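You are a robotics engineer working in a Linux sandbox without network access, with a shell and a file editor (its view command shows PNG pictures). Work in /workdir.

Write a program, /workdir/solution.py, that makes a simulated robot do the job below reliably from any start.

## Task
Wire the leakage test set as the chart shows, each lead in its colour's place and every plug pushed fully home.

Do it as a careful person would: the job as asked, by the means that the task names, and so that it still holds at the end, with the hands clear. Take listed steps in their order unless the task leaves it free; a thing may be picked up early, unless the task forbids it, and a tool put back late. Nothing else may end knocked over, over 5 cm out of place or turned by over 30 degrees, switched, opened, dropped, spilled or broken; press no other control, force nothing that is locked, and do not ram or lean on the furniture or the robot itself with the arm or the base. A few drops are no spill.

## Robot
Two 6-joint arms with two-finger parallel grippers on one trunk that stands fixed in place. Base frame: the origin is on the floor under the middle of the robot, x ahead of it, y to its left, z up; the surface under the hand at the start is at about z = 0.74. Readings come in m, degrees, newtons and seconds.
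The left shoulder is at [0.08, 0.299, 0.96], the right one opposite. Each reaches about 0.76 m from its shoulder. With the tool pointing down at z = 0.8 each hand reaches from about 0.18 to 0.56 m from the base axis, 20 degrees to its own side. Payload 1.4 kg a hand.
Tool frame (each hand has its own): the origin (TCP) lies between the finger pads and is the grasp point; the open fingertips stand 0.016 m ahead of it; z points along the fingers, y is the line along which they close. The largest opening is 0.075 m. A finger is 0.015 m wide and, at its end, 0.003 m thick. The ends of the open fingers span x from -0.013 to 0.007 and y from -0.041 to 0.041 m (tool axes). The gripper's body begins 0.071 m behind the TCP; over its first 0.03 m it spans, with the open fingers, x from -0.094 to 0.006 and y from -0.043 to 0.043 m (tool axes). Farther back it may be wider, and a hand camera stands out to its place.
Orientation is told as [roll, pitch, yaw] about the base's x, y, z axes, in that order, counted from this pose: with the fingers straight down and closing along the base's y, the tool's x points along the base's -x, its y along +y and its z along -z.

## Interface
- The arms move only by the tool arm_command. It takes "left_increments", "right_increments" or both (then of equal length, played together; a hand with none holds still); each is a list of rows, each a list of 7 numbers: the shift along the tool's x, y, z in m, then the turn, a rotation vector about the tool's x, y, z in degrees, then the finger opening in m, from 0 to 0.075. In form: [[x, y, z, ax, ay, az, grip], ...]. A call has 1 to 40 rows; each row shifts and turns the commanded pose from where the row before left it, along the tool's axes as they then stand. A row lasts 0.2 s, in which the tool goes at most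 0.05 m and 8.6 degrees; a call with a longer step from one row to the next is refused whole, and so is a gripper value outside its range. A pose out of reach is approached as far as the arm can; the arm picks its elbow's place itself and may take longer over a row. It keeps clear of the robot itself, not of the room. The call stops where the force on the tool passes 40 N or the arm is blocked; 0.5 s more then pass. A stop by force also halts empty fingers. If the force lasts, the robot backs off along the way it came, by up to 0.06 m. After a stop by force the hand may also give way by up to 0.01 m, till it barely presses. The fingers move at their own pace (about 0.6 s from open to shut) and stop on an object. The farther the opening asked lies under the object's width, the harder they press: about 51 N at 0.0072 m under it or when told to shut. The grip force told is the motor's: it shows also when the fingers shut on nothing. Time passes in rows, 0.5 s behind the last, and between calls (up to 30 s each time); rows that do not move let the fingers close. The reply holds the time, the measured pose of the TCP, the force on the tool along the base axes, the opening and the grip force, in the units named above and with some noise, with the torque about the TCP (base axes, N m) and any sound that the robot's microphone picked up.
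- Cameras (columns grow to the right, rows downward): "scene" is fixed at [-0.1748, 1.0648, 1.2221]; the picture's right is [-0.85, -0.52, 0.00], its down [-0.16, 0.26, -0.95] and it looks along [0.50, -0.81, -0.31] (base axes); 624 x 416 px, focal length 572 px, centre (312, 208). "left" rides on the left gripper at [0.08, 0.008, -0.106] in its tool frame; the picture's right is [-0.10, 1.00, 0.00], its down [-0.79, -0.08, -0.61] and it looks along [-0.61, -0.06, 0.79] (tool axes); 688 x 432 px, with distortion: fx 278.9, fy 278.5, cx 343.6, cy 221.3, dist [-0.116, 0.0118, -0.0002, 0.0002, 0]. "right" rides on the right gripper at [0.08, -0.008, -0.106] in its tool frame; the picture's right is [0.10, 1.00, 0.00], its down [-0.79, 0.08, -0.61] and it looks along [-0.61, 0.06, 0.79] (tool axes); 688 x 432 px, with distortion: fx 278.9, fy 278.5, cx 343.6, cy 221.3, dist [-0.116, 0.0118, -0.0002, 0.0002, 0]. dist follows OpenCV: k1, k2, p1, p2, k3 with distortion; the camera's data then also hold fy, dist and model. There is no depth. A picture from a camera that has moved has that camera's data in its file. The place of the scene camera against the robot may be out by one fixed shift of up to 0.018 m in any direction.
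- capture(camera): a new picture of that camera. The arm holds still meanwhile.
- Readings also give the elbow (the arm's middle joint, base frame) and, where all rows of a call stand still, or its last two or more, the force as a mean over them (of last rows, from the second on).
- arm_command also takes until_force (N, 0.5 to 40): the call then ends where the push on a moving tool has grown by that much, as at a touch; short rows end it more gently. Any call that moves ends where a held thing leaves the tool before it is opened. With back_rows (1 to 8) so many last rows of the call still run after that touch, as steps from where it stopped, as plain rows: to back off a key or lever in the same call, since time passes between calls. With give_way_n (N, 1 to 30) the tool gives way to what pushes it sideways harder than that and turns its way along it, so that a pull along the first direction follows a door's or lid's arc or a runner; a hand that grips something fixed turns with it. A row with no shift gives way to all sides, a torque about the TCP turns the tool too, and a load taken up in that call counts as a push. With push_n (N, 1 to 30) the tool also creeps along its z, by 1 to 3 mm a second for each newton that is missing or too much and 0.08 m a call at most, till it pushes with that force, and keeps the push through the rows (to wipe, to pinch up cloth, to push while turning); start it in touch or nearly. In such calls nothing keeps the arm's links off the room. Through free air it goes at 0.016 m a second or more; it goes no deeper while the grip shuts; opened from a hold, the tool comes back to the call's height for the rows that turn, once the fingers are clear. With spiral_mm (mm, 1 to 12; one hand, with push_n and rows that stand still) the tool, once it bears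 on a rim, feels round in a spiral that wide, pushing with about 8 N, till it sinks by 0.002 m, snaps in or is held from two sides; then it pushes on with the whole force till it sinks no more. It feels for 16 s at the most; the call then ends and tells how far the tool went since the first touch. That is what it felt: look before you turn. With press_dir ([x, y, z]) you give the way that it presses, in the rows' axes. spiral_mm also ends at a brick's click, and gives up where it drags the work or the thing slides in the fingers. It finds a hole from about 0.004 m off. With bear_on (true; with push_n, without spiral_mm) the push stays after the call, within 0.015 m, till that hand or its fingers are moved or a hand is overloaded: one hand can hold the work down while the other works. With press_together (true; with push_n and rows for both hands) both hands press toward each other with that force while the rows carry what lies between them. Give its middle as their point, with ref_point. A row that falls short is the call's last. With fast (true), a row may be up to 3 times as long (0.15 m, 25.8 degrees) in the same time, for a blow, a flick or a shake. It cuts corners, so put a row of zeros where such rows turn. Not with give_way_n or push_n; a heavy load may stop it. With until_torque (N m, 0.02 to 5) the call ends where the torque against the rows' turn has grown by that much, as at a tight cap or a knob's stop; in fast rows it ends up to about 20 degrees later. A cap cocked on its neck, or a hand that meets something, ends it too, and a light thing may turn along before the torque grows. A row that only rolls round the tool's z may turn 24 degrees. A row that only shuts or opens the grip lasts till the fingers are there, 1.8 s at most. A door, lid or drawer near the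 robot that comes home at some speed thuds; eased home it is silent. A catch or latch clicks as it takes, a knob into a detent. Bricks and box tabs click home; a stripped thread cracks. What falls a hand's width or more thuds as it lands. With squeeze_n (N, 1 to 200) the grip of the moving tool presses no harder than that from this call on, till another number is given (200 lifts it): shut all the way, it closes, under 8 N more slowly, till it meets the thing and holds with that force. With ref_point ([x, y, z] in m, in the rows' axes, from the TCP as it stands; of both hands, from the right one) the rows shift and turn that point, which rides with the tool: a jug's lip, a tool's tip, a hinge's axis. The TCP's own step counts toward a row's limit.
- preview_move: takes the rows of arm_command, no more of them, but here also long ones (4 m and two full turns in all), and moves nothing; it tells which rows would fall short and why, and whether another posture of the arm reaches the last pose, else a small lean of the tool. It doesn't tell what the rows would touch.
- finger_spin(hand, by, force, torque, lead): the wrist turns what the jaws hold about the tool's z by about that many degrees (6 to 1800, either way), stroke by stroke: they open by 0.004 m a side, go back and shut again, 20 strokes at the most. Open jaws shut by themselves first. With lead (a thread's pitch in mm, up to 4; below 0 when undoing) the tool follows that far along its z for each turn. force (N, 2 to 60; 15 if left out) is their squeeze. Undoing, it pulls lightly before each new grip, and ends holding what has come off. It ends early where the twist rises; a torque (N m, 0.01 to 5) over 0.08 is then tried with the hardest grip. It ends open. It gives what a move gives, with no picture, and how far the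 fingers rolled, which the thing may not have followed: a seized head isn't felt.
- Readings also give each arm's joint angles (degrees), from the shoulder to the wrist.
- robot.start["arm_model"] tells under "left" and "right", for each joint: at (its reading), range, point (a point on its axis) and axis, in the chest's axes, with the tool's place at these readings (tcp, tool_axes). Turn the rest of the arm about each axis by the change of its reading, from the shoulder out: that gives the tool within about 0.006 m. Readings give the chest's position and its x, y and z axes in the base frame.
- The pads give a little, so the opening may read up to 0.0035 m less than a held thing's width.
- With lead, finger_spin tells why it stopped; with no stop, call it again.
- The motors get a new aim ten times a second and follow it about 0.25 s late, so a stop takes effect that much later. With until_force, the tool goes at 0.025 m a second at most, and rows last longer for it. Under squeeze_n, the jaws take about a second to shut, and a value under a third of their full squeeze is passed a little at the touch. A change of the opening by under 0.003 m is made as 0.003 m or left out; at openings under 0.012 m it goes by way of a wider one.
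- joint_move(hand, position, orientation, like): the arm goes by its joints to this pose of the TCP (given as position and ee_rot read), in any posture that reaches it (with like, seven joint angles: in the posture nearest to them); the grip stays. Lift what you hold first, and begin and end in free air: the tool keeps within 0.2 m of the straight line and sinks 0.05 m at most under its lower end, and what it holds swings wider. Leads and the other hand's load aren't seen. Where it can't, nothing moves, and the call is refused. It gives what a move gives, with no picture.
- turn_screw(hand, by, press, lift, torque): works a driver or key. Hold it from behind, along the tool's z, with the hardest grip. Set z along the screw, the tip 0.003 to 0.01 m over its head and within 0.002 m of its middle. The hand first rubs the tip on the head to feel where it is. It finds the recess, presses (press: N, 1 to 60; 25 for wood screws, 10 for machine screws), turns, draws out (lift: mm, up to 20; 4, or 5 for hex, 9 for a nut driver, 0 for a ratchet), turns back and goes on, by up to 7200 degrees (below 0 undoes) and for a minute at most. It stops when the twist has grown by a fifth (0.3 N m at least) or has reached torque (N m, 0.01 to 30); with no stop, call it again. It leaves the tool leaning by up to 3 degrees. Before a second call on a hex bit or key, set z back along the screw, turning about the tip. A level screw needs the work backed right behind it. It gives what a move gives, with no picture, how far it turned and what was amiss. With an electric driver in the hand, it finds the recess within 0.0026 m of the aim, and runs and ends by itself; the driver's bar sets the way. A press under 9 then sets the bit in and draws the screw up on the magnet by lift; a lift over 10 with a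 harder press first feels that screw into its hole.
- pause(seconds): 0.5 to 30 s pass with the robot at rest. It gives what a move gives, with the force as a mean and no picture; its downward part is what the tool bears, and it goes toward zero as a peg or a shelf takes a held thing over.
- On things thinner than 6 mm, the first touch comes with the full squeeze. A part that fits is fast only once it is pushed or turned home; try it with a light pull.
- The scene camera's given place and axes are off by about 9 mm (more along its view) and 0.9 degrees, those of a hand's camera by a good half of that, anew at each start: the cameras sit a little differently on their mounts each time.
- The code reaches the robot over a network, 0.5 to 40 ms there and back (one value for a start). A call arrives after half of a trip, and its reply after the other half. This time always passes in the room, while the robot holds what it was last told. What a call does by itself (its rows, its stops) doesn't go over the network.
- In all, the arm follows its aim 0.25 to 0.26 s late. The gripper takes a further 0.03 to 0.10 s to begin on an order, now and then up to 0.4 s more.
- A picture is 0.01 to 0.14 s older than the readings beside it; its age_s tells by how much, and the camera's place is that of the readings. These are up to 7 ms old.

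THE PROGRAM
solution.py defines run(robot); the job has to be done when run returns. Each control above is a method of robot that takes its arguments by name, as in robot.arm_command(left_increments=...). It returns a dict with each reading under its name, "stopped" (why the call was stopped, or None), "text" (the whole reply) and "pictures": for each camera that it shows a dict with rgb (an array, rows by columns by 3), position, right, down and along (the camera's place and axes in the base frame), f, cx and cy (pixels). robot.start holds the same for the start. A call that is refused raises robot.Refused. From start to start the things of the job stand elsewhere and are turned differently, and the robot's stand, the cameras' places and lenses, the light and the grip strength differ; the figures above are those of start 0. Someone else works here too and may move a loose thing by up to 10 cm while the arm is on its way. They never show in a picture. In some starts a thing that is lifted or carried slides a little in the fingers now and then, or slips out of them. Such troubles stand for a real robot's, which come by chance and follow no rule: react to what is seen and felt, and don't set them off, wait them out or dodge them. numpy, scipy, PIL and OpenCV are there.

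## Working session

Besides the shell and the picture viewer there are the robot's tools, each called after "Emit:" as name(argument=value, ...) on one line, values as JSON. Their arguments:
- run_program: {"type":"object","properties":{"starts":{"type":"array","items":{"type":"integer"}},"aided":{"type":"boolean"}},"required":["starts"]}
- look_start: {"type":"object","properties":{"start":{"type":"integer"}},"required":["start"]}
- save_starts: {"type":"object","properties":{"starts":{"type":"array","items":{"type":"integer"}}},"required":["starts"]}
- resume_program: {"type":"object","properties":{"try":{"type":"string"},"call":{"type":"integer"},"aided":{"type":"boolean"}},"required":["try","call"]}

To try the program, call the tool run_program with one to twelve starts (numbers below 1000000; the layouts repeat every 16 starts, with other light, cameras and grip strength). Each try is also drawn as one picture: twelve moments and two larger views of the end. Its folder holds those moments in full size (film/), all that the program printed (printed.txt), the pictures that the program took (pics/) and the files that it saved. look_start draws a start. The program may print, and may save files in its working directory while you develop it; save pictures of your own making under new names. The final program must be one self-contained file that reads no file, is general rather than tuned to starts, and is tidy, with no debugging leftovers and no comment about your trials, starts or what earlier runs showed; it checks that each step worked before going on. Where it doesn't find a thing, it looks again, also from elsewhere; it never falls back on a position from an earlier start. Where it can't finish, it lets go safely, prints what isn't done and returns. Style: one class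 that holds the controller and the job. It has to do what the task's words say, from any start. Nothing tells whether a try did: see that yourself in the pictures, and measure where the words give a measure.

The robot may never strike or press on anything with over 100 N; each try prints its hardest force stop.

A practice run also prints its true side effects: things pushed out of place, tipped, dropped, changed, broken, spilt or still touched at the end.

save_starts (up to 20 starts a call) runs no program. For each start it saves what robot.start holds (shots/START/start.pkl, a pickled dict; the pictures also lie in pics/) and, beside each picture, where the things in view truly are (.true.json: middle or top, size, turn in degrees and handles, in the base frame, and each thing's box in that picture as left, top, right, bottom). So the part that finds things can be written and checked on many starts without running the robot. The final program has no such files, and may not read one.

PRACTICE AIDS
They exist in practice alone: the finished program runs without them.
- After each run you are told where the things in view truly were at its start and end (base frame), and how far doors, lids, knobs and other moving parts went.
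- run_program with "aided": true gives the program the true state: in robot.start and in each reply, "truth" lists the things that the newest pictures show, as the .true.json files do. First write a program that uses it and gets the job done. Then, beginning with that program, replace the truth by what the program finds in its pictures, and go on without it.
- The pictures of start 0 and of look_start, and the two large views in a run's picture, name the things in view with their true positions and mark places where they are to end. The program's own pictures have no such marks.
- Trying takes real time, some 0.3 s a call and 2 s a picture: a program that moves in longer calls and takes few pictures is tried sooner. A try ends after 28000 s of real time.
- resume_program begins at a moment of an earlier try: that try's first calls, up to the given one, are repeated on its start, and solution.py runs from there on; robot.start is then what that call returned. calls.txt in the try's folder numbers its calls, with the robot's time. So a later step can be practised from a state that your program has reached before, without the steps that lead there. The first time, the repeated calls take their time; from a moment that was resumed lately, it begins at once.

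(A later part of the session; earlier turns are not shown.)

```bash
cd /workdir; ls; wc -l src/*.py; cat src/0_head.py src/1_arm.py
```

```text
__pycache__
a1.py
a2.py
a3.py
a4.py
a5.py
a6.py
a7.py
an.py
ba.pkl
build.py
chk.py
dev.py
devlib.py
e1.py
ed.py
ev.pkl
ev.py
final.py
full.py
hv.py
ih.pkl
ih.py
ihF.pkl
ihG.pkl
ihH.pkl
init.pkl
k1.py
k2.py
lay.py
lay2.py
lg.sh
mkih.py
mkih2.py
mont.py
off.py
pics
pp.py
pred.pkl
pred0.pkl
pv.py
runs
sh.py
shots
sm.py
solution.py
src
src_014
src_015
src_018
src_020
start0
t1.py
t10.py
t11.py
t12.py
t13.py
t14.py
t15.py
t16.py
t17.py
t18.py
t19.py
t2.py
t20.py
t21.py
t22.py
t23.py
t3.py
t4.py
t5.py
t6.py
t7.py
t8.py
t9.py
top.py
v
  180 src/0_head.py
  105 src/1_arm.py
  281 src/2_see.py
  209 src/3_plug.py
   92 src/4_move.py
  675 src/5_job.py
 1542 total
"""Wire the leakage test set as its chart shows.

All work is planned in the bench frame: its origin lies on the bench top under the middle of the
instruments' fronts, x points into the instruments, y to the left along them and z up.  Each hand's
camera finds this frame from the sockets and panels, which also calibrates the arm's readings.
A plug's frame lies in the middle of its body, with x along the pin.  A hand's frame lies between
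the lowest corners of its fingertips, with the tool's axes.  Poses are 4 x 4 matrices.
"""
import itertools
from types import SimpleNamespace

import cv2
import numpy as np
from scipy.spatial.transform import Rotation

HANDS = ("left", "right")
SIDE = {"left": 1, "right": -1}
JOINTS = [0, 1, 3, 4, 5, 6]
FINGERS_DOWN = np.diag([-1.0, 1.0, -1.0])

# The test set (m): sockets from left to right, panels as (middle, half width).
SOCKET_Y = np.array([205.5, 165.5, 105.5, 65.5, 10.5, -29.5, -69.5, -125.5, -165.5, -205.5]) / 1000
SOCKET_Z, SOCKET_RADIUS = 0.040, 0.00785
PANELS = np.array([[185.5, 47.0], [85.5, 41.6], [-29.5, 62.2], [-165.5, 62.1]]) / 1000
PANEL_TOP = 0.072

# A plug (m): half its body, the rounding of its edges, its dim rim in pictures, its pin and its strain relief.
BODY, ROUNDING, RIM = np.array([0.016, 0.007, 0.007]), 0.002, 0.0003
PIN_TIP, PIN_RADIUS = 0.033, 0.002
PIN_LENGTH = PIN_TIP - BODY[0]
RELIEF_END, RELIEF_RADII = -0.028, (0.0045, 0.0024)

# The leads' hues, as log(R/G) and log(B/G) less those of the bench top.
HUES = {"black": (0.17, -0.08), "red": (1.20, -0.18), "green": (-0.70, -0.62), "yellow": (0.30, -1.15),
        "blue": (-0.35, 0.57)}

# One half of the loop in which a plugged lead hangs, as x and the y from its middle, and the room to leave it (m).
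LOOP, LOOP_ROOM = ((-0.15, 0.047), (-0.19, 0.015)), 0.02

# The chart's inks, as shares of its white.
INKS = {"black": (0.25, 0.25, 0.25), "red": (0.75, 0.25, 0.25), "green": (0.25, 0.62, 0.35),
        "blue": (0.25, 0.40, 0.80), "yellow": (0.95, 0.78, 0.28)}

# How far a plug may be from where it is expected (m, radians): on the bench, on a cable, in a socket.
LYING = (0.01, 0.01, 0.0006, 0.03, 0.03, 0.3)
PROPPED = (0.01, 0.005, 0.005, 0.4, 0.15, 0.3)
SEATED = (0.005, 0.0005, 0.0003, 0.05, 0.015, 0.03)

# The stiffness of the arms' joints (N m per radian), and the lean of the fingers on a plug (degrees).
STIFFNESS = np.array([250.0, 300.0, 200.0, 14.0, 12.0, 8.0])
LEAST_BEND = 22  # degrees that an elbow stays from being straight
TILT = 28
FLEX = 0.00025  # m per N that the readings run ahead of a pushing hand

# The left hand's poses (x, y, z, yaw, tilt) to find the test set (base frame), then to calibrate and to read
# the chart (bench frame).  The right hand searches and calibrates in their mirror images.
SEARCH_POSES = ((0.30, 0.05, 0.98, 0, 32), (0.28, 0.15, 1.0, 0, 30), (0.28, -0.05, 1.0, 0, 30),
                (0.34, 0.1, 0.94, 0, 38), (0.26, 0.0, 0.92, 0, 30))
SURVEY_POSES = ((-0.12, 0.00, 0.17, 0, 30), (-0.10, -0.08, 0.10, 15, 30), (-0.17, -0.03, 0.13, 0, 0),
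                (-0.17, 0.08, 0.09, 30, 12), (-0.09, 0.16, 0.10, -20, 30), (-0.19, 0.12, 0.08, -35, 10),
                (-0.08, 0.06, 0.08, 0, 25), (-0.20, 0.03, 0.10, 0, 30))
CHART_POSES = ((-0.04, 0.03, 0.26, 0, 58), (0.0, 0.08, 0.27, 0, 56), (-0.1, 0.0, 0.26, 0, 60),
               (-0.06, 0.12, 0.3, 0, 55))

# The pushes on a plug, in turn: force (N), pitch and yaw (degrees).  A lead that pulls by SNAG (N) is caught.
PUSHES = [(force, 0, 0) for force in (0, 4, 7, 10, 12, 14, 16, 18)] + [
    (force, size * pitch, size * yaw) for force, size in ((18, 2), (19, 4), (21, 2))
    for pitch, yaw in ((-1, 0), (1, 0), (0, 1), (0, -1))] + [(21, 0, 0)]
SNAG = 16
HARDEST_PUSH = 25  # N, as read
SLACK = 0.28  # m that a lead's plugs can be apart without a pull
TRUNK = (0.16, 0, 0.85)  # the upper front edge of the robot's stand
HOME = 0.0008  # m that a plug may seem to stand out; twice that once it has been pushed again

# The fingertips in the tool frame, and the corners of a finger from its tip (y outward).
FINGERTIPS = np.array([0.007, 0.0, 0.016])
FINGER = np.array([[0, 0, 0], [0, 2, 0], [-12, 0, 0], [-12, 2, 0], [0, 24, -56], [0, 26, -72], [0, 2, -72],
                   [-75, 2, -68], [-75, 26, -68]]) / 1000
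GRIPPER = np.array(list(itertools.product((-0.1, 0.003), (-0.048, 0.048), (-0.1, -0.068))))
OPEN = 0.075
OUT_OF_REACH = "out of reach"


def pose(position=(0, 0, 0), turn=(0, 0, 0)):
    """The pose with this position and this rotation vector (radians)."""
    result = np.eye(4)
    result[:3, :3] = cv2.Rodrigues(np.array(turn, float))[0]
    result[:3, 3] = position
    return result


def twist(transform):
    """Position and rotation vector of a pose, as six numbers."""
    return np.r_[transform[:3, 3], Rotation.from_matrix(transform[:3, :3]).as_rotvec()]


def inverse(transform):
    return np.linalg.inv(transform)


def apply(transform, points):
    return np.asarray(points) @ transform[:3, :3].T + transform[:3, 3]


def unit(vectors):
    return vectors / np.linalg.norm(vectors, axis=-1, keepdims=True)


def distance(first, second):
    """How far the origins of two poses are apart."""
    return np.linalg.norm(first[:3, 3] - second[:3, 3])


def heading(transform):
    """The direction of a pose's x axis on the bench (radians)."""
    return np.arctan2(transform[1, 0], transform[0, 0])


def facing(hand):
    """The direction on the bench in which a hand faces (radians)."""
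    return np.arctan2(-hand[0, 1], hand[1, 1])


def hand_pose(position, yaw, tilt):
    """A hand whose fingers lean forward by tilt and which faces along yaw (degrees)."""
    result = pose(position, (0, 0, np.radians(yaw))) @ pose(turn=(0, -np.radians(tilt), 0))
    result[:3, :3] = result[:3, :3] @ FINGERS_DOWN
    return result


def lying(x, y, yaw=0.0):
    """The pose of a plug that lies flat on the bench (yaw in radians)."""
    return pose((x, y, BODY[2]), (0, 0, yaw))


def lattice(*axes):
    """All points whose coordinates are taken from these lists."""
    return np.array(list(itertools.product(*axes)), float)


def sample(image, pixels):
    """The image's values at an array of (column, row) places."""
    flat = pixels.reshape(-1, 2).astype(np.float32)
    padded = np.r_[flat, np.zeros((1024 - len(flat) % 1024, 2), np.float32)].reshape(-1, 1024, 2)
    values = cv2.remap(image, padded, None, cv2.INTER_LINEAR, borderMode=cv2.BORDER_REPLICATE)
    return values.reshape(padded.size // 2, -1)[:len(flat)].reshape(pixels.shape[:-1] + image.shape[2:])


def ramp(values, low, high):
    return np.clip((values - low) / (high - low), 0, 1)


class LeakageSetWiring:
    """Controller and job: finds the test set, reads the chart and plugs the five leads in."""

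    class Stuck(Exception):
        """A step did not work; the text tells which."""

    def __init__(self, robot):
        self.robot = robot
        self.reading = robot.start
        self.arm = robot.start["arm_model"]
        self.chest = np.array(robot.start["chest position"])
        self.grip = {hand: OPEN for hand in HANDS}
        self.mount = {hand: inverse(self.tool_reading(hand)) @ self.camera_reading(robot.start["pictures"][hand])
                      for hand in HANDS}
        self.fingertips = {hand: inverse(self.mount[hand]) @ pose(FINGERTIPS) for hand in HANDS}
        self.errors = self.expected_errors()[0]
        self.sightings = []
        self.bench_colour = {}
        self.chart = None
        self.plugged = {}
        self.checked = set()
        self.loose = {colour: [] for colour in HUES}
        self.order = list(HUES)
        self.mistaken = []
        self.ways_tried = []
        self.setbacks = 0
        self.working = HANDS[0]

    # ---------------------------------------------------------------- the arms and their errors

    def tool_reading(self, hand):
        result = pose(self.reading[hand + "_position"])
        angles = self.reading[hand + "_ee_rot"]
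        result[:3, :3] = Rotation.from_euler("xyz", angles, degrees=True).as_matrix() @ FINGERS_DOWN
        return result

    def joint_reading(self, hand):
        return np.array(self.reading[hand + "_joint angles"])[JOINTS]

    def force(self, hand):
        return np.linalg.norm(self.reading[hand + "_ft_force"])

    def gap(self, hand):
        return self.reading[hand + "_finger_gap"]

    @staticmethod
    def camera_reading(picture):
        result = pose(picture["position"])
        result[:3, :3] = Rotation.from_matrix(np.c_[picture["right"], picture["down"], picture["along"]]).as_matrix()
        return result

    @staticmethod
    def expected_errors():
        """Mean and spread of the unknowns: the bench's place (x, y, z, yaw), then for each arm six
        joint offsets, three compliances (per N m of gravity) and the shift and turn of its camera."""
        mean = np.r_[np.zeros(6), np.radians([0.03, 0.06, 0.45]), np.zeros(6)]
        spread = np.r_[np.radians([0.5, 0.5, 0.6, 2.5, 2.5, 2.5, 0.05, 0.08, 0.25]), [0.005] * 3, [0.01] * 3]
        return np.r_[0.5, 0.0, 0.74, 0.0, mean, mean], np.r_[0.3, 0.3, 0.01, 0.05, spread, spread]

    @staticmethod
    def turn_about(axis, point, angle):
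        result = pose(turn=axis * angle)
        result[:3, 3] = point - result[:3, :3] @ point
        return result

    def posture(self, hand, joints):
        """Axes, gravity torques and tool pose of an arm at these joint angles, in the base frame."""
        model, moved, axes, points = self.arm[hand], pose(self.chest), [], []
        for index, angle in zip(JOINTS, joints):
            axes.append(moved[:3, :3] @ unit(np.array(model["axis"][index])))
            points.append(apply(moved, model["point"][index]))
            moved = self.turn_about(axes[-1], points[-1], np.radians(angle - model["at"][index])) @ moved
        tool = pose(model["tcp"])
        tool[:3, :3] = Rotation.from_matrix(np.array(model["tool_axes"]).T).as_matrix()
        tool, axes, points = moved @ tool, np.array(axes), np.array(points)
        masses = np.array([points[2], points[3], 0.6 * points[5] + 0.4 * tool[:3, 3]])
        weights = 9.81 * np.array([[0, 0, 0], [1.5, 1, 1], [0, 1, 1], [0, 0, 1], [0, 0, 1], [0, 0, 1]])
        levers = weights @ masses - weights.sum(1)[:, None] * points
        torques = (np.cross(levers, [0, 0, -1]) * axes).sum(1)
        return SimpleNamespace(joints=joints, axes=axes, points=points, torques=torques, tool=tool)

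    def corrections(self, hand, posture, errors=None):
        """The poses (before, after) that turn a camera's reading into its true pose on the bench."""
        errors = self.errors if errors is None else errors
        own = errors[4:19] if hand == "left" else errors[19:]
        angles = own[:6] + np.r_[0, own[6:9], own[8], 0] * posture.torques
        before = inverse(pose(errors[:3], (0, 0, errors[3])))
        for axis, point, angle in zip(posture.axes, posture.points, angles):
            before = before @ self.turn_about(axis, point, angle)
        return before, pose(own[9:12], own[12:])

    def where(self, hand):
        """The hand's true pose on the bench."""
        before, after = self.corrections(hand, self.posture(hand, self.joint_reading(hand)))
        return before @ self.tool_reading(hand) @ self.mount[hand] @ after @ self.fingertips[hand]

    def aim_for(self, hand, target):
        """The tool reading that puts the hand at a pose, and the degrees that the joints have to spare."""
        limits = np.array(self.arm[hand]["range"])[JOINTS]
        limits[2, 0] = LEAST_BEND
        posture = self.posture(hand, np.array([0.0, 25.0, 100.0, 40.0, 90.0, 0.0]))
        for _ in range(25):
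            before, after = self.corrections(hand, posture)
            aim = inverse(before) @ target @ inverse(self.mount[hand] @ after @ self.fingertips[hand])
            miss = np.r_[aim[:3, 3] - posture.tool[:3, 3], twist(aim @ inverse(posture.tool))[3:]]
            if np.abs(miss).max() < 2e-4:
                return aim, min((posture.joints - limits[:, 0]).min(), (limits[:, 1] - posture.joints).min())
            jacobian = np.c_[np.cross(posture.axes, posture.tool[:3, 3] - posture.points), posture.axes].T
            step = np.degrees(np.linalg.solve(jacobian.T @ jacobian + 1e-5 * np.eye(6), jacobian.T @ miss))
            posture = self.posture(hand, posture.joints + step * min(1, 25 / np.abs(step).max()))
        return aim, -90.0

    def calibrate(self):
        """Fit the bench's place and the arms' errors to all sightings of the instruments."""
        mean, spread = self.expected_errors()
        nudges = np.diag(spread * 1e-3)

        def misses(errors, sighting):
            before, after = self.corrections(sighting.hand, sighting.posture, errors)
            return sighting.weight @ twist(before @ sighting.read @ after @ sighting.inverse)

        for _ in range(4):
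            normal, gradient = np.diag(spread ** -2), (self.errors - mean) / spread ** 2
            for sighting in self.sightings:
                miss = misses(self.errors, sighting)
                jacobian = np.zeros((6, len(mean)))
                for i in np.r_[0:4, 4:19] if sighting.hand == "left" else np.r_[0:4, 19:34]:
                    jacobian[:, i] = (misses(self.errors + nudges[i], sighting) - miss) / nudges[i, i]
                trust = 1 / max(1, np.linalg.norm(miss) / 3)
                normal += trust * jacobian.T @ jacobian
                gradient += trust * jacobian.T @ miss
            self.errors = self.errors - np.linalg.solve(normal, gradient)
```

```bash
cd /workdir; cat src/2_see.py src/3_plug.py
```

```text
    # ---------------------------------------------------------------- pictures and outlines

    def snap(self, hand):
        """A picture of this hand's camera, with the camera's pose as the readings give it."""
        lens = self.robot.capture(camera=hand)["pictures"][hand]
        view = SimpleNamespace(hand=hand, lens=lens, read=self.camera_reading(lens),
                               rgb=cv2.GaussianBlur(np.asarray(lens["rgb"], np.float32), (0, 0), 0.6),
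                               posture=self.posture(hand, self.joint_reading(hand)),
                               gap=self.gap(hand), maps={})
        self.predict(view)
        return view

    def look(self, hand):
        """A picture whose camera pose is trued on the instruments, as far as they show.  Where an
        empty hand turns out to be off its place, the arm's calibration learns from that."""
        view = self.snap(hand)
        predicted, fits = view.pose, []
        for slack, aside, reaches in ((1, 0, (4, 3, 2)), (2.5, 0, (8, 5, 3, 2)),
                                      (2.5, -0.005, (5, 3, 2)), (2.5, 0.005, (5, 3, 2))):
            view.pose = pose((0, aside, 0)) @ predicted
            count, information = self.fit_panels(view, slack * np.r_[[0.0015] * 3, [0.005] * 3], reaches)
            fits.append((count if slack == 1 else 0.8 * count - 5, information, view.pose))
        count, information, view.pose = max(fits, key=lambda fit: fit[0])
        miss = distance(self.hand_in(view), predicted @ self.fingertips[hand])
        print("   look %d %.1f" % (count, miss * 1e3), file=open("trace.txt", "a"))  # dev
        if count > 50 and miss > 0.002 and self.grip[hand] > 0:
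            self.sightings.append(self.sighting(view, information))
            self.calibrate()
        return view

    def predict(self, view):
        before, after = self.corrections(view.hand, view.posture)
        view.pose = before @ view.read @ after

    def hand_in(self, view):
        return view.pose @ self.fingertips[view.hand]

    @staticmethod
    def project(lens, points):
        """Pixels of points in the camera's frame; those outside the lens's field land far off."""
        depth = np.maximum(points[..., 2], 1e-3)
        x, y = points[..., 0] / depth, points[..., 1] / depth
        k1, k2, p1, p2, k3 = lens["dist"]
        r2 = x * x + y * y
        inner = np.minimum(r2, 4.0)
        gain = 1 + inner * (k1 + inner * (k2 + inner * k3))
        u = lens["f"] * (x * gain + 2 * p1 * x * y + p2 * (r2 + 2 * x * x)) + lens["cx"]
        v = lens["fy"] * (y * gain + p1 * (r2 + 2 * y * y) + 2 * p2 * x * y) + lens["cy"]
        return np.clip(np.stack([u, v], -1), -5000, 5000)

    @staticmethod
    def rays(lens, pixels):
        """Unit directions of pixels in the camera's frame."""
        matrix = np.array([[lens["f"], 0, lens["cx"]], [0, lens["fy"], lens["cy"]], [0, 0, 1]])
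        flat = cv2.undistortPointsIter(np.array(pixels, float).reshape(-1, 1, 2), matrix, np.array(lens["dist"], float),
                                       None, None, (cv2.TERM_CRITERIA_COUNT, 30, 0)).reshape(-1, 2)
        return unit(np.c_[flat, np.ones(len(flat))])

    def pixels(self, view, points):
        return self.project(view.lens, apply(inverse(view.pose), points))

    def cover(self, view, mask, points):
        """Mark in the mask what the hull of these points (camera frame) hides."""
        hull = cv2.convexHull(np.round(self.project(view.lens, points) * 8).astype(np.int32))
        cv2.fillConvexPoly(mask, hull, 1, shift=3)

    def clear_mask(self, view):
        """1 where neither the gripper nor a plugged plug hides the bench or the instruments."""
        if "clear" not in view.maps:
            mask = np.zeros(view.rgb.shape[:2], np.float32)
            for side in (-1, 1):
                corners = (FINGER + [0, view.gap / 2, 0]) * [1, side, 1]
                self.cover(view, mask, apply(self.fingertips[view.hand], corners))
            self.cover(view, mask, apply(self.fingertips[view.hand], GRIPPER))
            plug = lattice((-1, 1), (-1, 1), (-1, 1)) * BODY
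            for socket in self.plugged:
                self.cover(view, mask, apply(inverse(view.pose) @ self.seat(socket), plug))
            mask[[0, -1]] = mask[:, [0, -1]] = 1
            view.maps["clear"] = 1 - cv2.dilate(mask, np.ones((5, 5)))
        return view.maps["clear"]

    @staticmethod
    def find_edges(image, pixels, normals, reach):
        """Distance along each normal to the nearby place where the image falls off, and that fall."""
        steps = np.arange(-reach - 1, reach + 1.01, 0.5)
        beside = np.array([-1.0, 0.0, 1.0])[:, None, None] * (normals[:, ::-1] * [1, -1])
        places = pixels[:, None] + steps[:, None] * normals[:, None] + beside[:, :, None]
        profile = sample(image, places).mean(0).reshape(len(pixels), len(steps), -1)
        change, steps = profile[:, :-2] - profile[:, 2:], steps[1:-1]
        fall = np.sqrt((change ** 2).mean(2)) * np.where(change.sum(2) > 0, 1, 0.3)
        peaks = (fall[:, 1:-1] >= fall[:, :-2]) & (fall[:, 1:-1] > fall[:, 2:])
        best = (peaks * fall[:, 1:-1] * np.exp(-0.5 * (steps[1:-1] / reach) ** 2)).argmax(1) + 1
        index = np.arange(len(pixels))
        before, top, after = (fall[index, best + k] for k in (-1, 0, 1))
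        fraction = np.clip((before - after) / np.minimum(before - 2 * top + after, -1e-6), -1, 1)
        return steps[best] + 0.25 * fraction, top * peaks[index, best - 1]

    def outline_in(self, lens, points, normals, tangents):
        """Pixels and outward picture normals of outline points (camera frame)."""
        pixels = self.project(lens, points)
        along = self.project(lens, points + 1e-4 * tangents) - pixels
        outward = self.project(lens, points + 1e-4 * normals) - pixels
        across = unit(along[:, ::-1] * [1, -1] + 1e-9)
        return pixels, across * np.where((across * outward).sum(1) < 0, -1, 1)[:, None]

    def align(self, edges, placed, prior, spread, tolerance):
        """Move a thing's pose until its points lie on their edges, which are given for each picture as (lens,
        the pose's parent frame in the camera's, points, pixels, normals).  Returns the pose, the pixel misses
        and the information that the edges give."""
        def misses(step):
            moved = placed @ pose(step[:3], step[3:])
            return np.concatenate([((self.project(lens, apply(frame @ moved, points)) - targets) * normals).sum(1)
                                   for lens, frame, points, targets, normals in edges])

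        miss, step = misses(np.zeros(6)), np.zeros(6)
        jacobian = np.array([(misses(nudge) - miss) / 1e-5 for nudge in 1e-5 * np.eye(6)]).T
        strayed = twist(inverse(prior) @ placed)
        for scale in np.r_[np.linspace(4 * tolerance, tolerance, 8), [tolerance] * 8]:
            weighted = jacobian.T / (1 + ((miss + jacobian @ step) / scale) ** 2)
            information = weighted @ jacobian
            step = -np.linalg.solve(information + spread, weighted @ miss + spread @ strayed)
        return placed @ pose(step[:3], step[3:]), miss + jacobian @ step, information

    # ---------------------------------------------------------------- the instruments

    @staticmethod
    def seat(socket):
        """The pose of a plug that is fully home."""
        return pose((-BODY[0], SOCKET_Y[socket], SOCKET_Z))

    def panel_outline(self):
        """Points on the rims of the free sockets and the panels, with normals that leave the grey."""
        angles = np.arange(16) * np.pi / 8
        ring = np.c_[0 * angles, np.cos(angles), np.sin(angles)]
        parts = [([0, y, SOCKET_Z] + SOCKET_RADIUS * ring, -ring)
                 for socket, y in enumerate(SOCKET_Y) if socket not in self.plugged]
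        for middle, half in PANELS:
            top = np.linspace([0, middle - 0.9 * half, PANEL_TOP], [0, middle + 0.9 * half, PANEL_TOP], 20)
            parts.append((top, np.tile([0.0, 0.0, 1.0], (20, 1))))
            for side in (-1.0, 1.0):
                edge = np.linspace([0, middle + side * half, 0.009], [0, middle + side * half, PANEL_TOP - 0.005], 14)
                parts.append((edge, np.tile([0.0, side, 0.0], (14, 1))))
        return np.vstack([part[0] for part in parts]), np.vstack([part[1] for part in parts])

    def fit_panels(self, view, spread, reaches):
        """True the view's pose on the panels' edges; returns how many fit and their information."""
        points, normals = self.panel_outline()
        placed = prior = inverse(view.pose)
        lever = np.eye(6)
        lever[:3, 3:] = np.cross(np.eye(3), view.pose[:3, 3]).T
        stiffness = lever.T @ np.diag(spread ** -2) @ lever
        for reach in reaches:
            turn = placed[:3, :3].T
            pixels, across = self.outline_in(view.lens, apply(placed, points), normals @ turn,
                                             np.cross([1, 0, 0], normals) @ turn)
            offsets, falls = self.find_edges(view.rgb, pixels, across, reach)
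            found = falls > 0.04 * sample(view.rgb, pixels).mean(1) + 0.5
            found &= sample(self.clear_mask(view), pixels) > 0.99
            if found.sum() < 40:
                return 0, None
            targets = pixels + offsets[:, None] * across
            edges = [(view.lens, pose(), points[found], targets[found], across[found])]
            placed, miss, information = self.align(edges, placed, prior, stiffness, reach / 5)
        view.pose = inverse(placed)
        return (np.abs(miss) < 0.5).sum(), information

    def sighting(self, view, information):
        """What a view tells about the arm's errors, allowing for the play of the joints."""
        lever = np.eye(6)
        lever[:3, 3:] = -np.cross(np.eye(3), view.pose[:3, 3]).T
        play = lever @ np.diag(np.r_[[0.0007] * 3, [0.0025] * 3] ** 2) @ lever.T
        covariance = np.linalg.inv(information + np.eye(6)) + play
        return SimpleNamespace(hand=view.hand, posture=view.posture, read=view.read, inverse=inverse(view.pose),
                               weight=np.linalg.inv(np.linalg.cholesky(covariance)))

    @staticmethod
    def dark_discs(view):
        """Pixels and contrast of dark discs on a lighter ground."""
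        grey = np.log(view.rgb.mean(2) + 8)
        best = np.zeros_like(grey)
        for radius, flatness in itertools.product((4, 5, 6.3, 8, 10, 12.5), (0.7, 1.0)):
            smooth = cv2.GaussianBlur(grey, (0, 0), 0.2 * radius)
            contrast = []
            for angle in np.arange(8) * np.pi / 4:
                dx, dy = radius * np.cos(angle), radius * flatness * np.sin(angle)
                outer, inner = (cv2.warpAffine(smooth, np.float32([[1, 0, k * dx], [0, 1, k * dy]]), grey.shape[::-1],
                                               borderMode=cv2.BORDER_REPLICATE) for k in (1.4, 0.6))
                contrast.append(outer - inner)
            best = np.maximum(best, (np.min(contrast, 0) + np.mean(contrast, 0) - np.std(contrast, 0)) / 2)
        rows, columns = np.nonzero((best == cv2.dilate(best, np.ones((9, 9)))) & (best > 0.15))
        order = np.argsort(-best[rows, columns])[:40]
        return np.c_[columns, rows][order].astype(float), best[rows, columns][order]

    def find_sockets(self, view):
        """Match the row of sockets with no idea of its place; returns a sighting or None."""
        pixels, contrast = self.dark_discs(view)
        rays = self.rays(view.lens, pixels) @ view.read[:3, :3].T if len(pixels) else []
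        worth, lines = np.minimum(2 * contrast, 1), set()
        for first, second in itertools.combinations(rays, 2):
            normal = unit(np.cross(first, second))
            if abs(normal[1]) < 0.5:
                lines.add(tuple(np.nonzero(np.abs(rays @ normal) * view.lens["f"] < 2)[0]))
        triples = SOCKET_Y[np.array(list(itertools.combinations(range(10), 3)))]
        share = (triples[:, 0] - triples[:, 1]) / (triples[:, 0] - triples[:, 2])
        best_score, best = 0, None
        for line in sorted(lines, key=lambda members: -worth[list(members)].sum())[:4]:
            line = np.array(sorted(line, key=lambda index: -rays[index, 1]))
            for left, middle, right in itertools.combinations(rays[line], 3):
                parts = np.linalg.lstsq(np.c_[left, right], middle, rcond=None)[0]
                first = np.outer(parts[0] / (1 - share), left)
                span = first - np.outer(parts[1] / share, right)
                first *= ((triples[:, 0] - triples[:, 2]) / np.linalg.norm(span, axis=1))[:, None]
                span = unit(span)
                rows = first[:, None] + (SOCKET_Y - triples[:, :1])[..., None] * span[:, None]
                height = rows[:, :, 2].mean(1) + view.read[2, 3] - self.errors[2] - SOCKET_Z
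                for row in rows[(span[:, 1] > 0.9) & (np.abs(span[:, 2]) < 0.17) & (np.abs(height) < 0.07)]:
                    miss = np.linalg.norm(np.cross(row[:, None], rays[line]), axis=2) / 0.003
                    score = (np.clip(1 - miss.min(1) ** 2, 0, 1) * worth[line[miss.argmin(1)]]).sum()
                    if score > best_score:
                        best_score, best = score, (row, miss.min(1) < 1, line[miss.argmin(1)])
        if best is None or best[1].sum() < 8:
            return None
        row, matched, discs = best
        along = unit(row[0] - row[-1])
        ahead = unit(np.cross(along, [0, 0, 1]))
        bench = pose()
        bench[:3, :3] = np.c_[ahead, along, np.cross(ahead, along)]
        bench[:3, 3] = view.read[:3, 3] + row.mean(0) - bench[:3, :3] @ [0, SOCKET_Y.mean(), SOCKET_Z]
        points = np.repeat(np.c_[np.zeros(10), SOCKET_Y, np.full(10, SOCKET_Z)][matched], 2, 0)
        placed = inverse(view.read) @ bench
        targets = np.repeat(pixels[discs[matched]], 2, 0)
        edges = [(view.lens, pose(), points, targets, np.tile(np.eye(2), (matched.sum(), 1)))]
        placed, _, information = self.align(edges, placed, placed, 100 * np.eye(6), 1.0)
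        view.pose = inverse(placed)
        return self.sighting(view, information)

    def refit_views(self, views):
        """Calibrate on the panels' edges in these views; returns the views in which they fit."""
        for leans in (np.radians([-3, -1.5, 0, 1.5, 3]), [0.0]):
            sightings, good = [], []
            for view in views:
                self.predict(view)
                start, fits = view.pose, []
                for lean in leans:
                    view.pose = self.turn_about(np.array([0, 1, 0]), np.array([0, 0, SOCKET_Z]), lean) @ start
                    fits.append(self.fit_panels(view, np.r_[[0.01] * 3, [0.03] * 3], (5, 3, 2, 2)) + (view.pose,))
                count, information, view.pose = max(fits, key=lambda fit: fit[0])
                if count > 110:
                    sightings.append(self.sighting(view, information))
                    good.append(view)
            if len(good) < 3:
                return []
< truncated lines 253-264 >
...ap / 2, 0]))
            grid = corner + np.stack(np.meshgrid(*[np.arange(-34, 34, 0.25)] * 2), -1)
            patch = sample(grey.astype(np.float32), grid)
            dark = patch < (np.percentile(patch, 4) + np.percentile(patch, 70)) / 2
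            labels = cv2.connectedComponents(dark.astype(np.uint8))[1]
            finger = grid[labels == np.bincount(labels[-1], dark[-1]).argmax()]
            end = finger[finger[:, 1] < finger[:, 1].min() + 1.6]
            tips.append([end[:, 0].mean(), finger[:, 1].min()])
        rays = self.rays(lens, tips)
        across = nominal[:3, 1]
        depths = np.linalg.lstsq(np.c_[-rays[0], rays[1]], across * (views[0].gap + 0.0022), rcond=None)[0]
        found = nominal.copy()
        found[:3, 3] = depths @ rays / 2
        if distance(found, nominal) > 0.02:
            return False
        self.fingertips[hand] = found
        return True

    # ---------------------------------------------------------------- the plugs

    def note_bench_colour(self, views):
        grid = np.array(list(itertools.product(np.arange(-0.2, -0.02, 0.01), np.arange(-0.2, 0.2, 0.01), [0])))
        colours = []
        for view in views:
            pixels = self.pixels(view, grid)
            colours.append(sample(view.rgb, pixels)[sample(self.clear_mask(view), pixels) > 0.99])
        self.bench_colour[views[0].hand] = np.median(np.vstack(colours), 0)

    def likeness(self, view, colour):
        """How much each pixel looks like the lead of this colour (0 to 1)."""
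        if colour not in view.maps:
            bench = self.bench_colour[view.hand]
            logs = np.log((view.rgb + 5 * bench / bench.mean()) / bench)
            hue = np.stack([logs[..., 0] - logs[..., 1], logs[..., 2] - logs[..., 1]], -1)
            own = np.array(HUES[colour])
            share = hue @ own / (own @ own)
            if colour == "black":
                size = int(0.04 * view.lens["f"] / (view.pose[2, 3] + 0.05))
                lit = cv2.blur(cv2.morphologyEx(logs.min(2), cv2.MORPH_CLOSE, np.ones((size, size))), (size // 2,) * 2)
                grey = np.clip(cv2.GaussianBlur(share, (0, 0), 0.8), -0.3, 1)
                ground = cv2.blur(cv2.morphologyEx(grey, cv2.MORPH_OPEN, np.ones((size, size))), (3, 3))
                dark = ramp(np.minimum(lit - logs.max(2), 0.45) + 0.35 * grey, 0.3, 0.55)
                result = np.maximum(dark, ramp(grey - np.maximum(ground, 0), 0.45, 0.7)) * self.open_to(view, colour)
            else:
                aside = np.abs(hue @ [own[1], -own[0]]) / np.linalg.norm(own)
                result = ramp(share, 0.25, 0.55) * ramp(aside - 0.4 * share * np.linalg.norm(own), 0.15, 0.0)
            view.maps[colour] = result.astype(np.float32)
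        return view.maps[colour]

    def open_to(self, view, colour):
        """1 where no other brightly coloured lead may hide this one."""
        if (colour, "open") not in view.maps:
            others = np.max([self.likeness(view, other) for other in HUES if other not in (colour, "black")], 0)
            view.maps[colour, "open"] = 1 - cv2.dilate(cv2.GaussianBlur(others, (0, 0), 0.6), np.ones((3, 3)))
        return view.maps[colour, "open"]

    def contrast(self, view, colour):
        """A picture that is bright on this colour's plugs and, but for black, blind to shadows."""
        if (colour, "contrast") not in view.maps:
            bench = unit(self.bench_colour[view.hand])
            own = bench * np.exp([HUES[colour][0], 0, HUES[colour][1]])
            weights = -np.ones(3) / 3 if colour == "black" else unit(own - bench * (own @ bench))
            view.maps[colour, "contrast"] = (view.rgb @ weights).astype(np.float32)
        return view.maps[colour, "contrast"]

    @staticmethod
    def plug_outline(eye):
        """Points and normals of a plug's outline seen from eye, and their part: 0 body, 1 relief, 2 pin."""
        core, parts = BODY - ROUNDING - RIM, []
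        for axis, first, second in itertools.product(range(3), (-1, 1), (-1, 1)):
            i, j = (axis + 1) % 3, (axis + 2) % 3
            if (first * eye[i] > core[i]) != (second * eye[j] > core[j]):
                edge = np.zeros((12 if axis == 0 else 7, 3))
                edge[:, i], edge[:, j] = first * core[i], second * core[j]
                edge[:, axis] = np.linspace(-0.9, 0.9, len(edge)) * core[axis]
                normal = unit(np.cross(np.eye(3)[axis], eye - edge[0]))
                normal *= np.sign(normal[i] * first + normal[j] * second)
                parts.append((edge + ROUNDING * normal, normal, 0))
        side = unit(np.cross([1, 0, 0], eye))
        for angle in np.radians(np.arange(15, 360, 15)):
            normal = np.cos(angle) * side + np.sin(angle) * unit(np.cross(eye, side))
            if abs(np.sin(2 * angle)) > 0.1:
                parts.append(([core * np.sign(normal) + ROUNDING * normal], normal, 0))
        share = np.linspace(0.15, 0.85, 6)[:, None]
        for normal in (side, -side):
            radii = RELIEF_RADII[0] + share * (RELIEF_RADII[1] - RELIEF_RADII[0])
            parts.append(((-BODY[0] + share * (RELIEF_END + BODY[0])) * [1, 0, 0] + radii * normal, normal, 1))
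            parts.append(((BODY[0] + share * (PIN_TIP - BODY[0])) * [1, 0, 0] + PIN_RADIUS * normal, normal, 2))
        points = np.vstack([part[0] for part in parts])
        normals = np.vstack([np.tile(part[1], (len(part[0]), 1)) for part in parts])
        kinds = np.concatenate([np.full(len(part[0]), part[2]) for part in parts])
        sight = eye - points + 1e-9
        ends = np.sort([(sign * (BODY + 0.0005) - points) / sight for sign in (-1, 1)], 0)
        behind_body = (kinds > 0) & (ends[0].max(1) < ends[1].min(1)) & (ends[1].min(1) > 0)
        crossed = (kinds == 0) & (np.abs(points @ side) < RELIEF_RADII[0] + 0.0004) & (points[:, 0] < 1e-4 - core[0])
        shown = ~behind_body & ~crossed
        return points[shown], normals[shown], kinds[shown]

    def plug_edges(self, view, colour, plug, reach, in_hand):
        """The edges that a picture shows near a plug's outline, and how many of them should show."""
        frame = inverse(view.pose)
        points, normals, kinds = self.plug_outline(inverse(frame @ plug)[:3, 3])
        seen, outward = apply(frame @ plug, points), normals @ (frame @ plug)[:3, :3].T
        pixels, across = self.outline_in(view.lens, seen, outward, unit(np.cross(seen, outward)))
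        offsets, falls = self.find_edges(self.contrast(view, colour), pixels, across, reach)
        targets = pixels + offsets[:, None] * across
        shown = (sample(self.open_to(view, colour), pixels) > 0.7) & (kinds < 2)
        shown &= in_hand or sample(self.clear_mask(view), pixels) > 0.7
        found = shown & (falls > 1.0) & (sample(self.likeness(view, colour), targets - 2 * across) > 0.25)
        return (view.lens, frame, points[found], targets[found], across[found]), max(shown.sum(), 0.6 * len(points))

    def fit_plug(self, views, colour, guess, spread, reaches=(4, 3, 2, 2), in_hand=False):
        """True a plug's pose on its outline; returns it with the share of the outline that fits."""
        plug = guess
        for reach in reaches:
            edges, counts = zip(*[self.plug_edges(view, colour, plug, reach, in_hand) for view in views])
            if min(len(edge[2]) for edge in edges) < 12:
                return guess, 0.0
            plug, miss, _ = self.align(edges, plug, guess, np.diag(np.asarray(spread) ** -2), reach / 4)
        return plug, (np.abs(miss) < 1).sum() / sum(counts)

    def resting(self, views, colour, guess, reaches=(4, 3, 2, 2)):
        """How a plug rests, by two pictures: as guessed unless they show it raised, tipped or rolled."""
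        starts = [guess @ pose((0, 0, rise), (roll, 0, 0)) for rise, roll in ((0, 0), (0.002, 0.5), (0.002, -0.5))]
        fits = [self.fit_plug(views, colour, start, PROPPED, reaches) for start in starts]
        plug, share = max(fits, key=lambda fit: fit[1])
        propped = plug[2, 3] > BODY[2] + 0.0016 or abs(plug[2, 0]) > 0.06
        return plug if propped and share > 0.5 and plug[2, 3] > BODY[2] else guess

    def plug_match(self, view, colour, plug, shifts=np.zeros((1, 3))):
        """How well a plug's shape fits the colour at each shift of this pose, and how much of it shows."""
        points, normals, kinds = self.plug_outline(apply(inverse(plug), view.pose[:3, 3]))
        inside, outside = (points - 0.0022 * normals)[kinds == 0], (points + 0.0025 * normals)[kinds < 2]
        ends = np.outer([-0.020, -0.024, -0.028, -0.032, 0.037, 0.040, 0.043, 0.046], [1, 0, 0])
        pixels = self.pixels(view, apply(plug, np.vstack([inside, ends, outside])) + shifts[:, None])
        shown = sample(self.clear_mask(view), pixels) * sample(self.open_to(view, colour), pixels)
        values = shown * sample(self.likeness(view, colour), pixels)
        body, tail, ahead, rim = ((values[:, part].sum(1) + 0.5) / (shown[:, part].sum(1) + 1)
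                                  for part in np.split(np.arange(shown.shape[1]), len(inside) + np.array([0, 4, 8])))
        return 0.75 * (body - rim) + 0.25 * (tail - ahead), shown.mean(1)

    def cable_match(self, view, colour, plug):
        """How well a thin line of this colour runs on behind a plug, and how much of that way shows."""
        lengths = np.arange(1, 19) * 0.003
        bends = np.array(list(itertools.product(np.linspace(-0.4, 0.4, 9), np.linspace(-30, 30, 21))))
        angles = heading(plug) + bends[:, :1] + bends[:, 1:] * lengths
        along = np.stack([np.cos(angles), np.sin(angles), 0 * angles], -1)
        paths = apply(plug, [RELIEF_END, 0, 0]) - np.cumsum(0.003 * along, 1)
        paths[..., 2] = 0.003 + 0.004 * np.exp(-lengths / 0.02)
        beside = 0.007 * np.cross([0, 0, 1], along)
        pixels = self.pixels(view, np.array([paths, paths - beside, paths + beside]))
        shown = sample(self.clear_mask(view) * self.open_to(view, colour), pixels[0])
        middle, left, right = sample(self.likeness(view, colour), pixels)
        ridge = (shown * (middle - np.maximum(left, right))).sum(1) / np.maximum(shown.sum(1), 8)
        return ridge.max(), shown[ridge.argmax()].mean()

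    def plug_guesses(self, view, colour):
        """Poses at which plugs of one colour may lie, from one picture."""
        axes = np.arange(-0.42, -0.004, 0.0015), np.arange(-0.48, 0.48, 0.0015), [0.008]
        grid = np.stack(np.meshgrid(*axes), -1)[:, :, 0]
        top = sample(self.likeness(view, colour) * self.clear_mask(view), self.pixels(view, grid))
        thick = 0.9 * cv2.GaussianBlur(top, (0, 0), 3) + 0.1 * cv2.GaussianBlur(top, (0, 0), 6)
        peaks = (thick == cv2.dilate(thick, np.ones((11, 11)))) & (thick > 0.42)
        shifts = np.array(list(itertools.product(*[np.arange(-0.009, 0.0091, 0.003)] * 2, [0])))
        yaws, guesses = np.radians(np.arange(0, 360, 12)), []
        for x, y, _ in grid[peaks][np.argsort(-thick[peaks])][:14]:
            scores = np.array([self.plug_match(view, colour, lying(x, y, yaw), shifts)[0] for yaw in yaws])
            for _ in range(3):
                turn, shift = np.unravel_index(scores.argmax(), scores.shape)
                if scores.max() > 0.35:
                    guess = pose(shifts[shift]) @ lying(x, y, yaws[turn])
                    for start in (guess, guess @ pose((-0.004, 0, 0), (0, 0, np.pi))):
                        guesses.append(self.fit_plug([view], colour, start, LYING)[0])
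                alike = np.abs(np.sin(yaws - yaws[turn]))[:, None] < 0.7
                scores[alike & (np.abs((shifts - shifts[shift]) @ lying(0, 0, yaws[turn])[:3, 1]) < 0.008)] = 0
        return guesses

    def plug_score(self, views, colour, plug):
        """How surely a plug of this colour lies at this pose with its cable behind it (0 to 1)."""
        parts = []
        for matcher in (self.plug_match, self.cable_match):
            values, shown = np.array([np.ravel(matcher(view, colour, plug)) for view in views]).T
            parts.append(max(0, values @ shown ** 3 / max((shown ** 3).sum(), 0.4)))
        return ramp(parts[0], 0.3, 0.9) * (0.4 + 0.6 * parts[1])

    def find_plugs(self, views, colour):
        """The plugs of one colour that lie on the bench, the surest first."""
        def rated(poses):
            return [SimpleNamespace(colour=colour, pose=plug, score=self.plug_score(views, colour, plug))
                    for plug in poses]

        flat = self.distinct(rated(guess for view in views for guess in self.plug_guesses(view, colour)), 0.05)[:6]
        return self.distinct(flat + rated(self.resting(views, colour, plug.pose) for plug in flat))

    @staticmethod
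    def distinct(found, least=0.2):
        """The likely ones of these finds, the surest first, each plug once."""
        found = sorted(found, key=lambda plug: -plug.score)
        return [plug for index, plug in enumerate(found)
                if plug.score > least and all(distance(plug.pose, other.pose) > 0.012 for other in found[:index])]

    # ---------------------------------------------------------------- the chart

    def chart_colours(self, view):
        """The colours of the chart's ten socket dots from left to right, or None."""
        wall = np.stack(np.meshgrid([0.25], np.arange(0.4, -0.3, -0.001), np.arange(0.4, 0.0, -0.001)), -1)[:, 0]
        picture = sample(view.rgb, self.pixels(view, wall.transpose(1, 0, 2))) + 5
        shade = picture / cv2.GaussianBlur(cv2.morphologyEx(picture, cv2.MORPH_CLOSE, np.ones((21, 21))), (0, 0), 3)
        ink = cv2.morphologyEx(1 - shade.min(2), cv2.MORPH_OPEN, cv2.getStructuringElement(cv2.MORPH_ELLIPSE, (7, 7)))
        blobs = cv2.GaussianBlur(ink, (0, 0), 2) - cv2.GaussianBlur(ink, (0, 0), 6)
        rows, columns = np.nonzero((blobs == cv2.dilate(blobs, np.ones((11, 11)))) & (blobs > 0.08))
        dots = np.c_[columns, rows][np.argsort(-blobs[rows, columns])[:150]].astype(float)
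        even = (SOCKET_Y[0] - SOCKET_Y) / (SOCKET_Y[0] - SOCKET_Y[-1])
        slants = np.geomspace(0.64, 1 / 0.64, 13)[:, None]
        shares = (slants * even / (1 + (slants - 1) * even))[..., None]
        tints, readings = sample(cv2.GaussianBlur(shade, (0, 0), 1), dots), []
        names = [min(INKS, key=lambda name: np.linalg.norm(np.log(tint / INKS[name]))) for tint in tints]
        for first, last in itertools.permutations(dots, 2):
            span = last - first
            if not 120 < span[0] < 500 or abs(span[1]) > 0.25 * span[0]:
                continue
            misses = np.linalg.norm(((first + shares * span)[:, :, None] - dots) * [1, 3], axis=3) / span[0]
            misses = misses[misses.min(2).sum(1).argmin()]
            colours = [names[index] for index in misses.argmin(1)]
            if misses.min(1).max() < 0.03 and all(colours.count(name) == 2 for name in INKS):
                readings.append((misses.min(1).sum(), colours))
        return min(readings)[1] if readings else None
```

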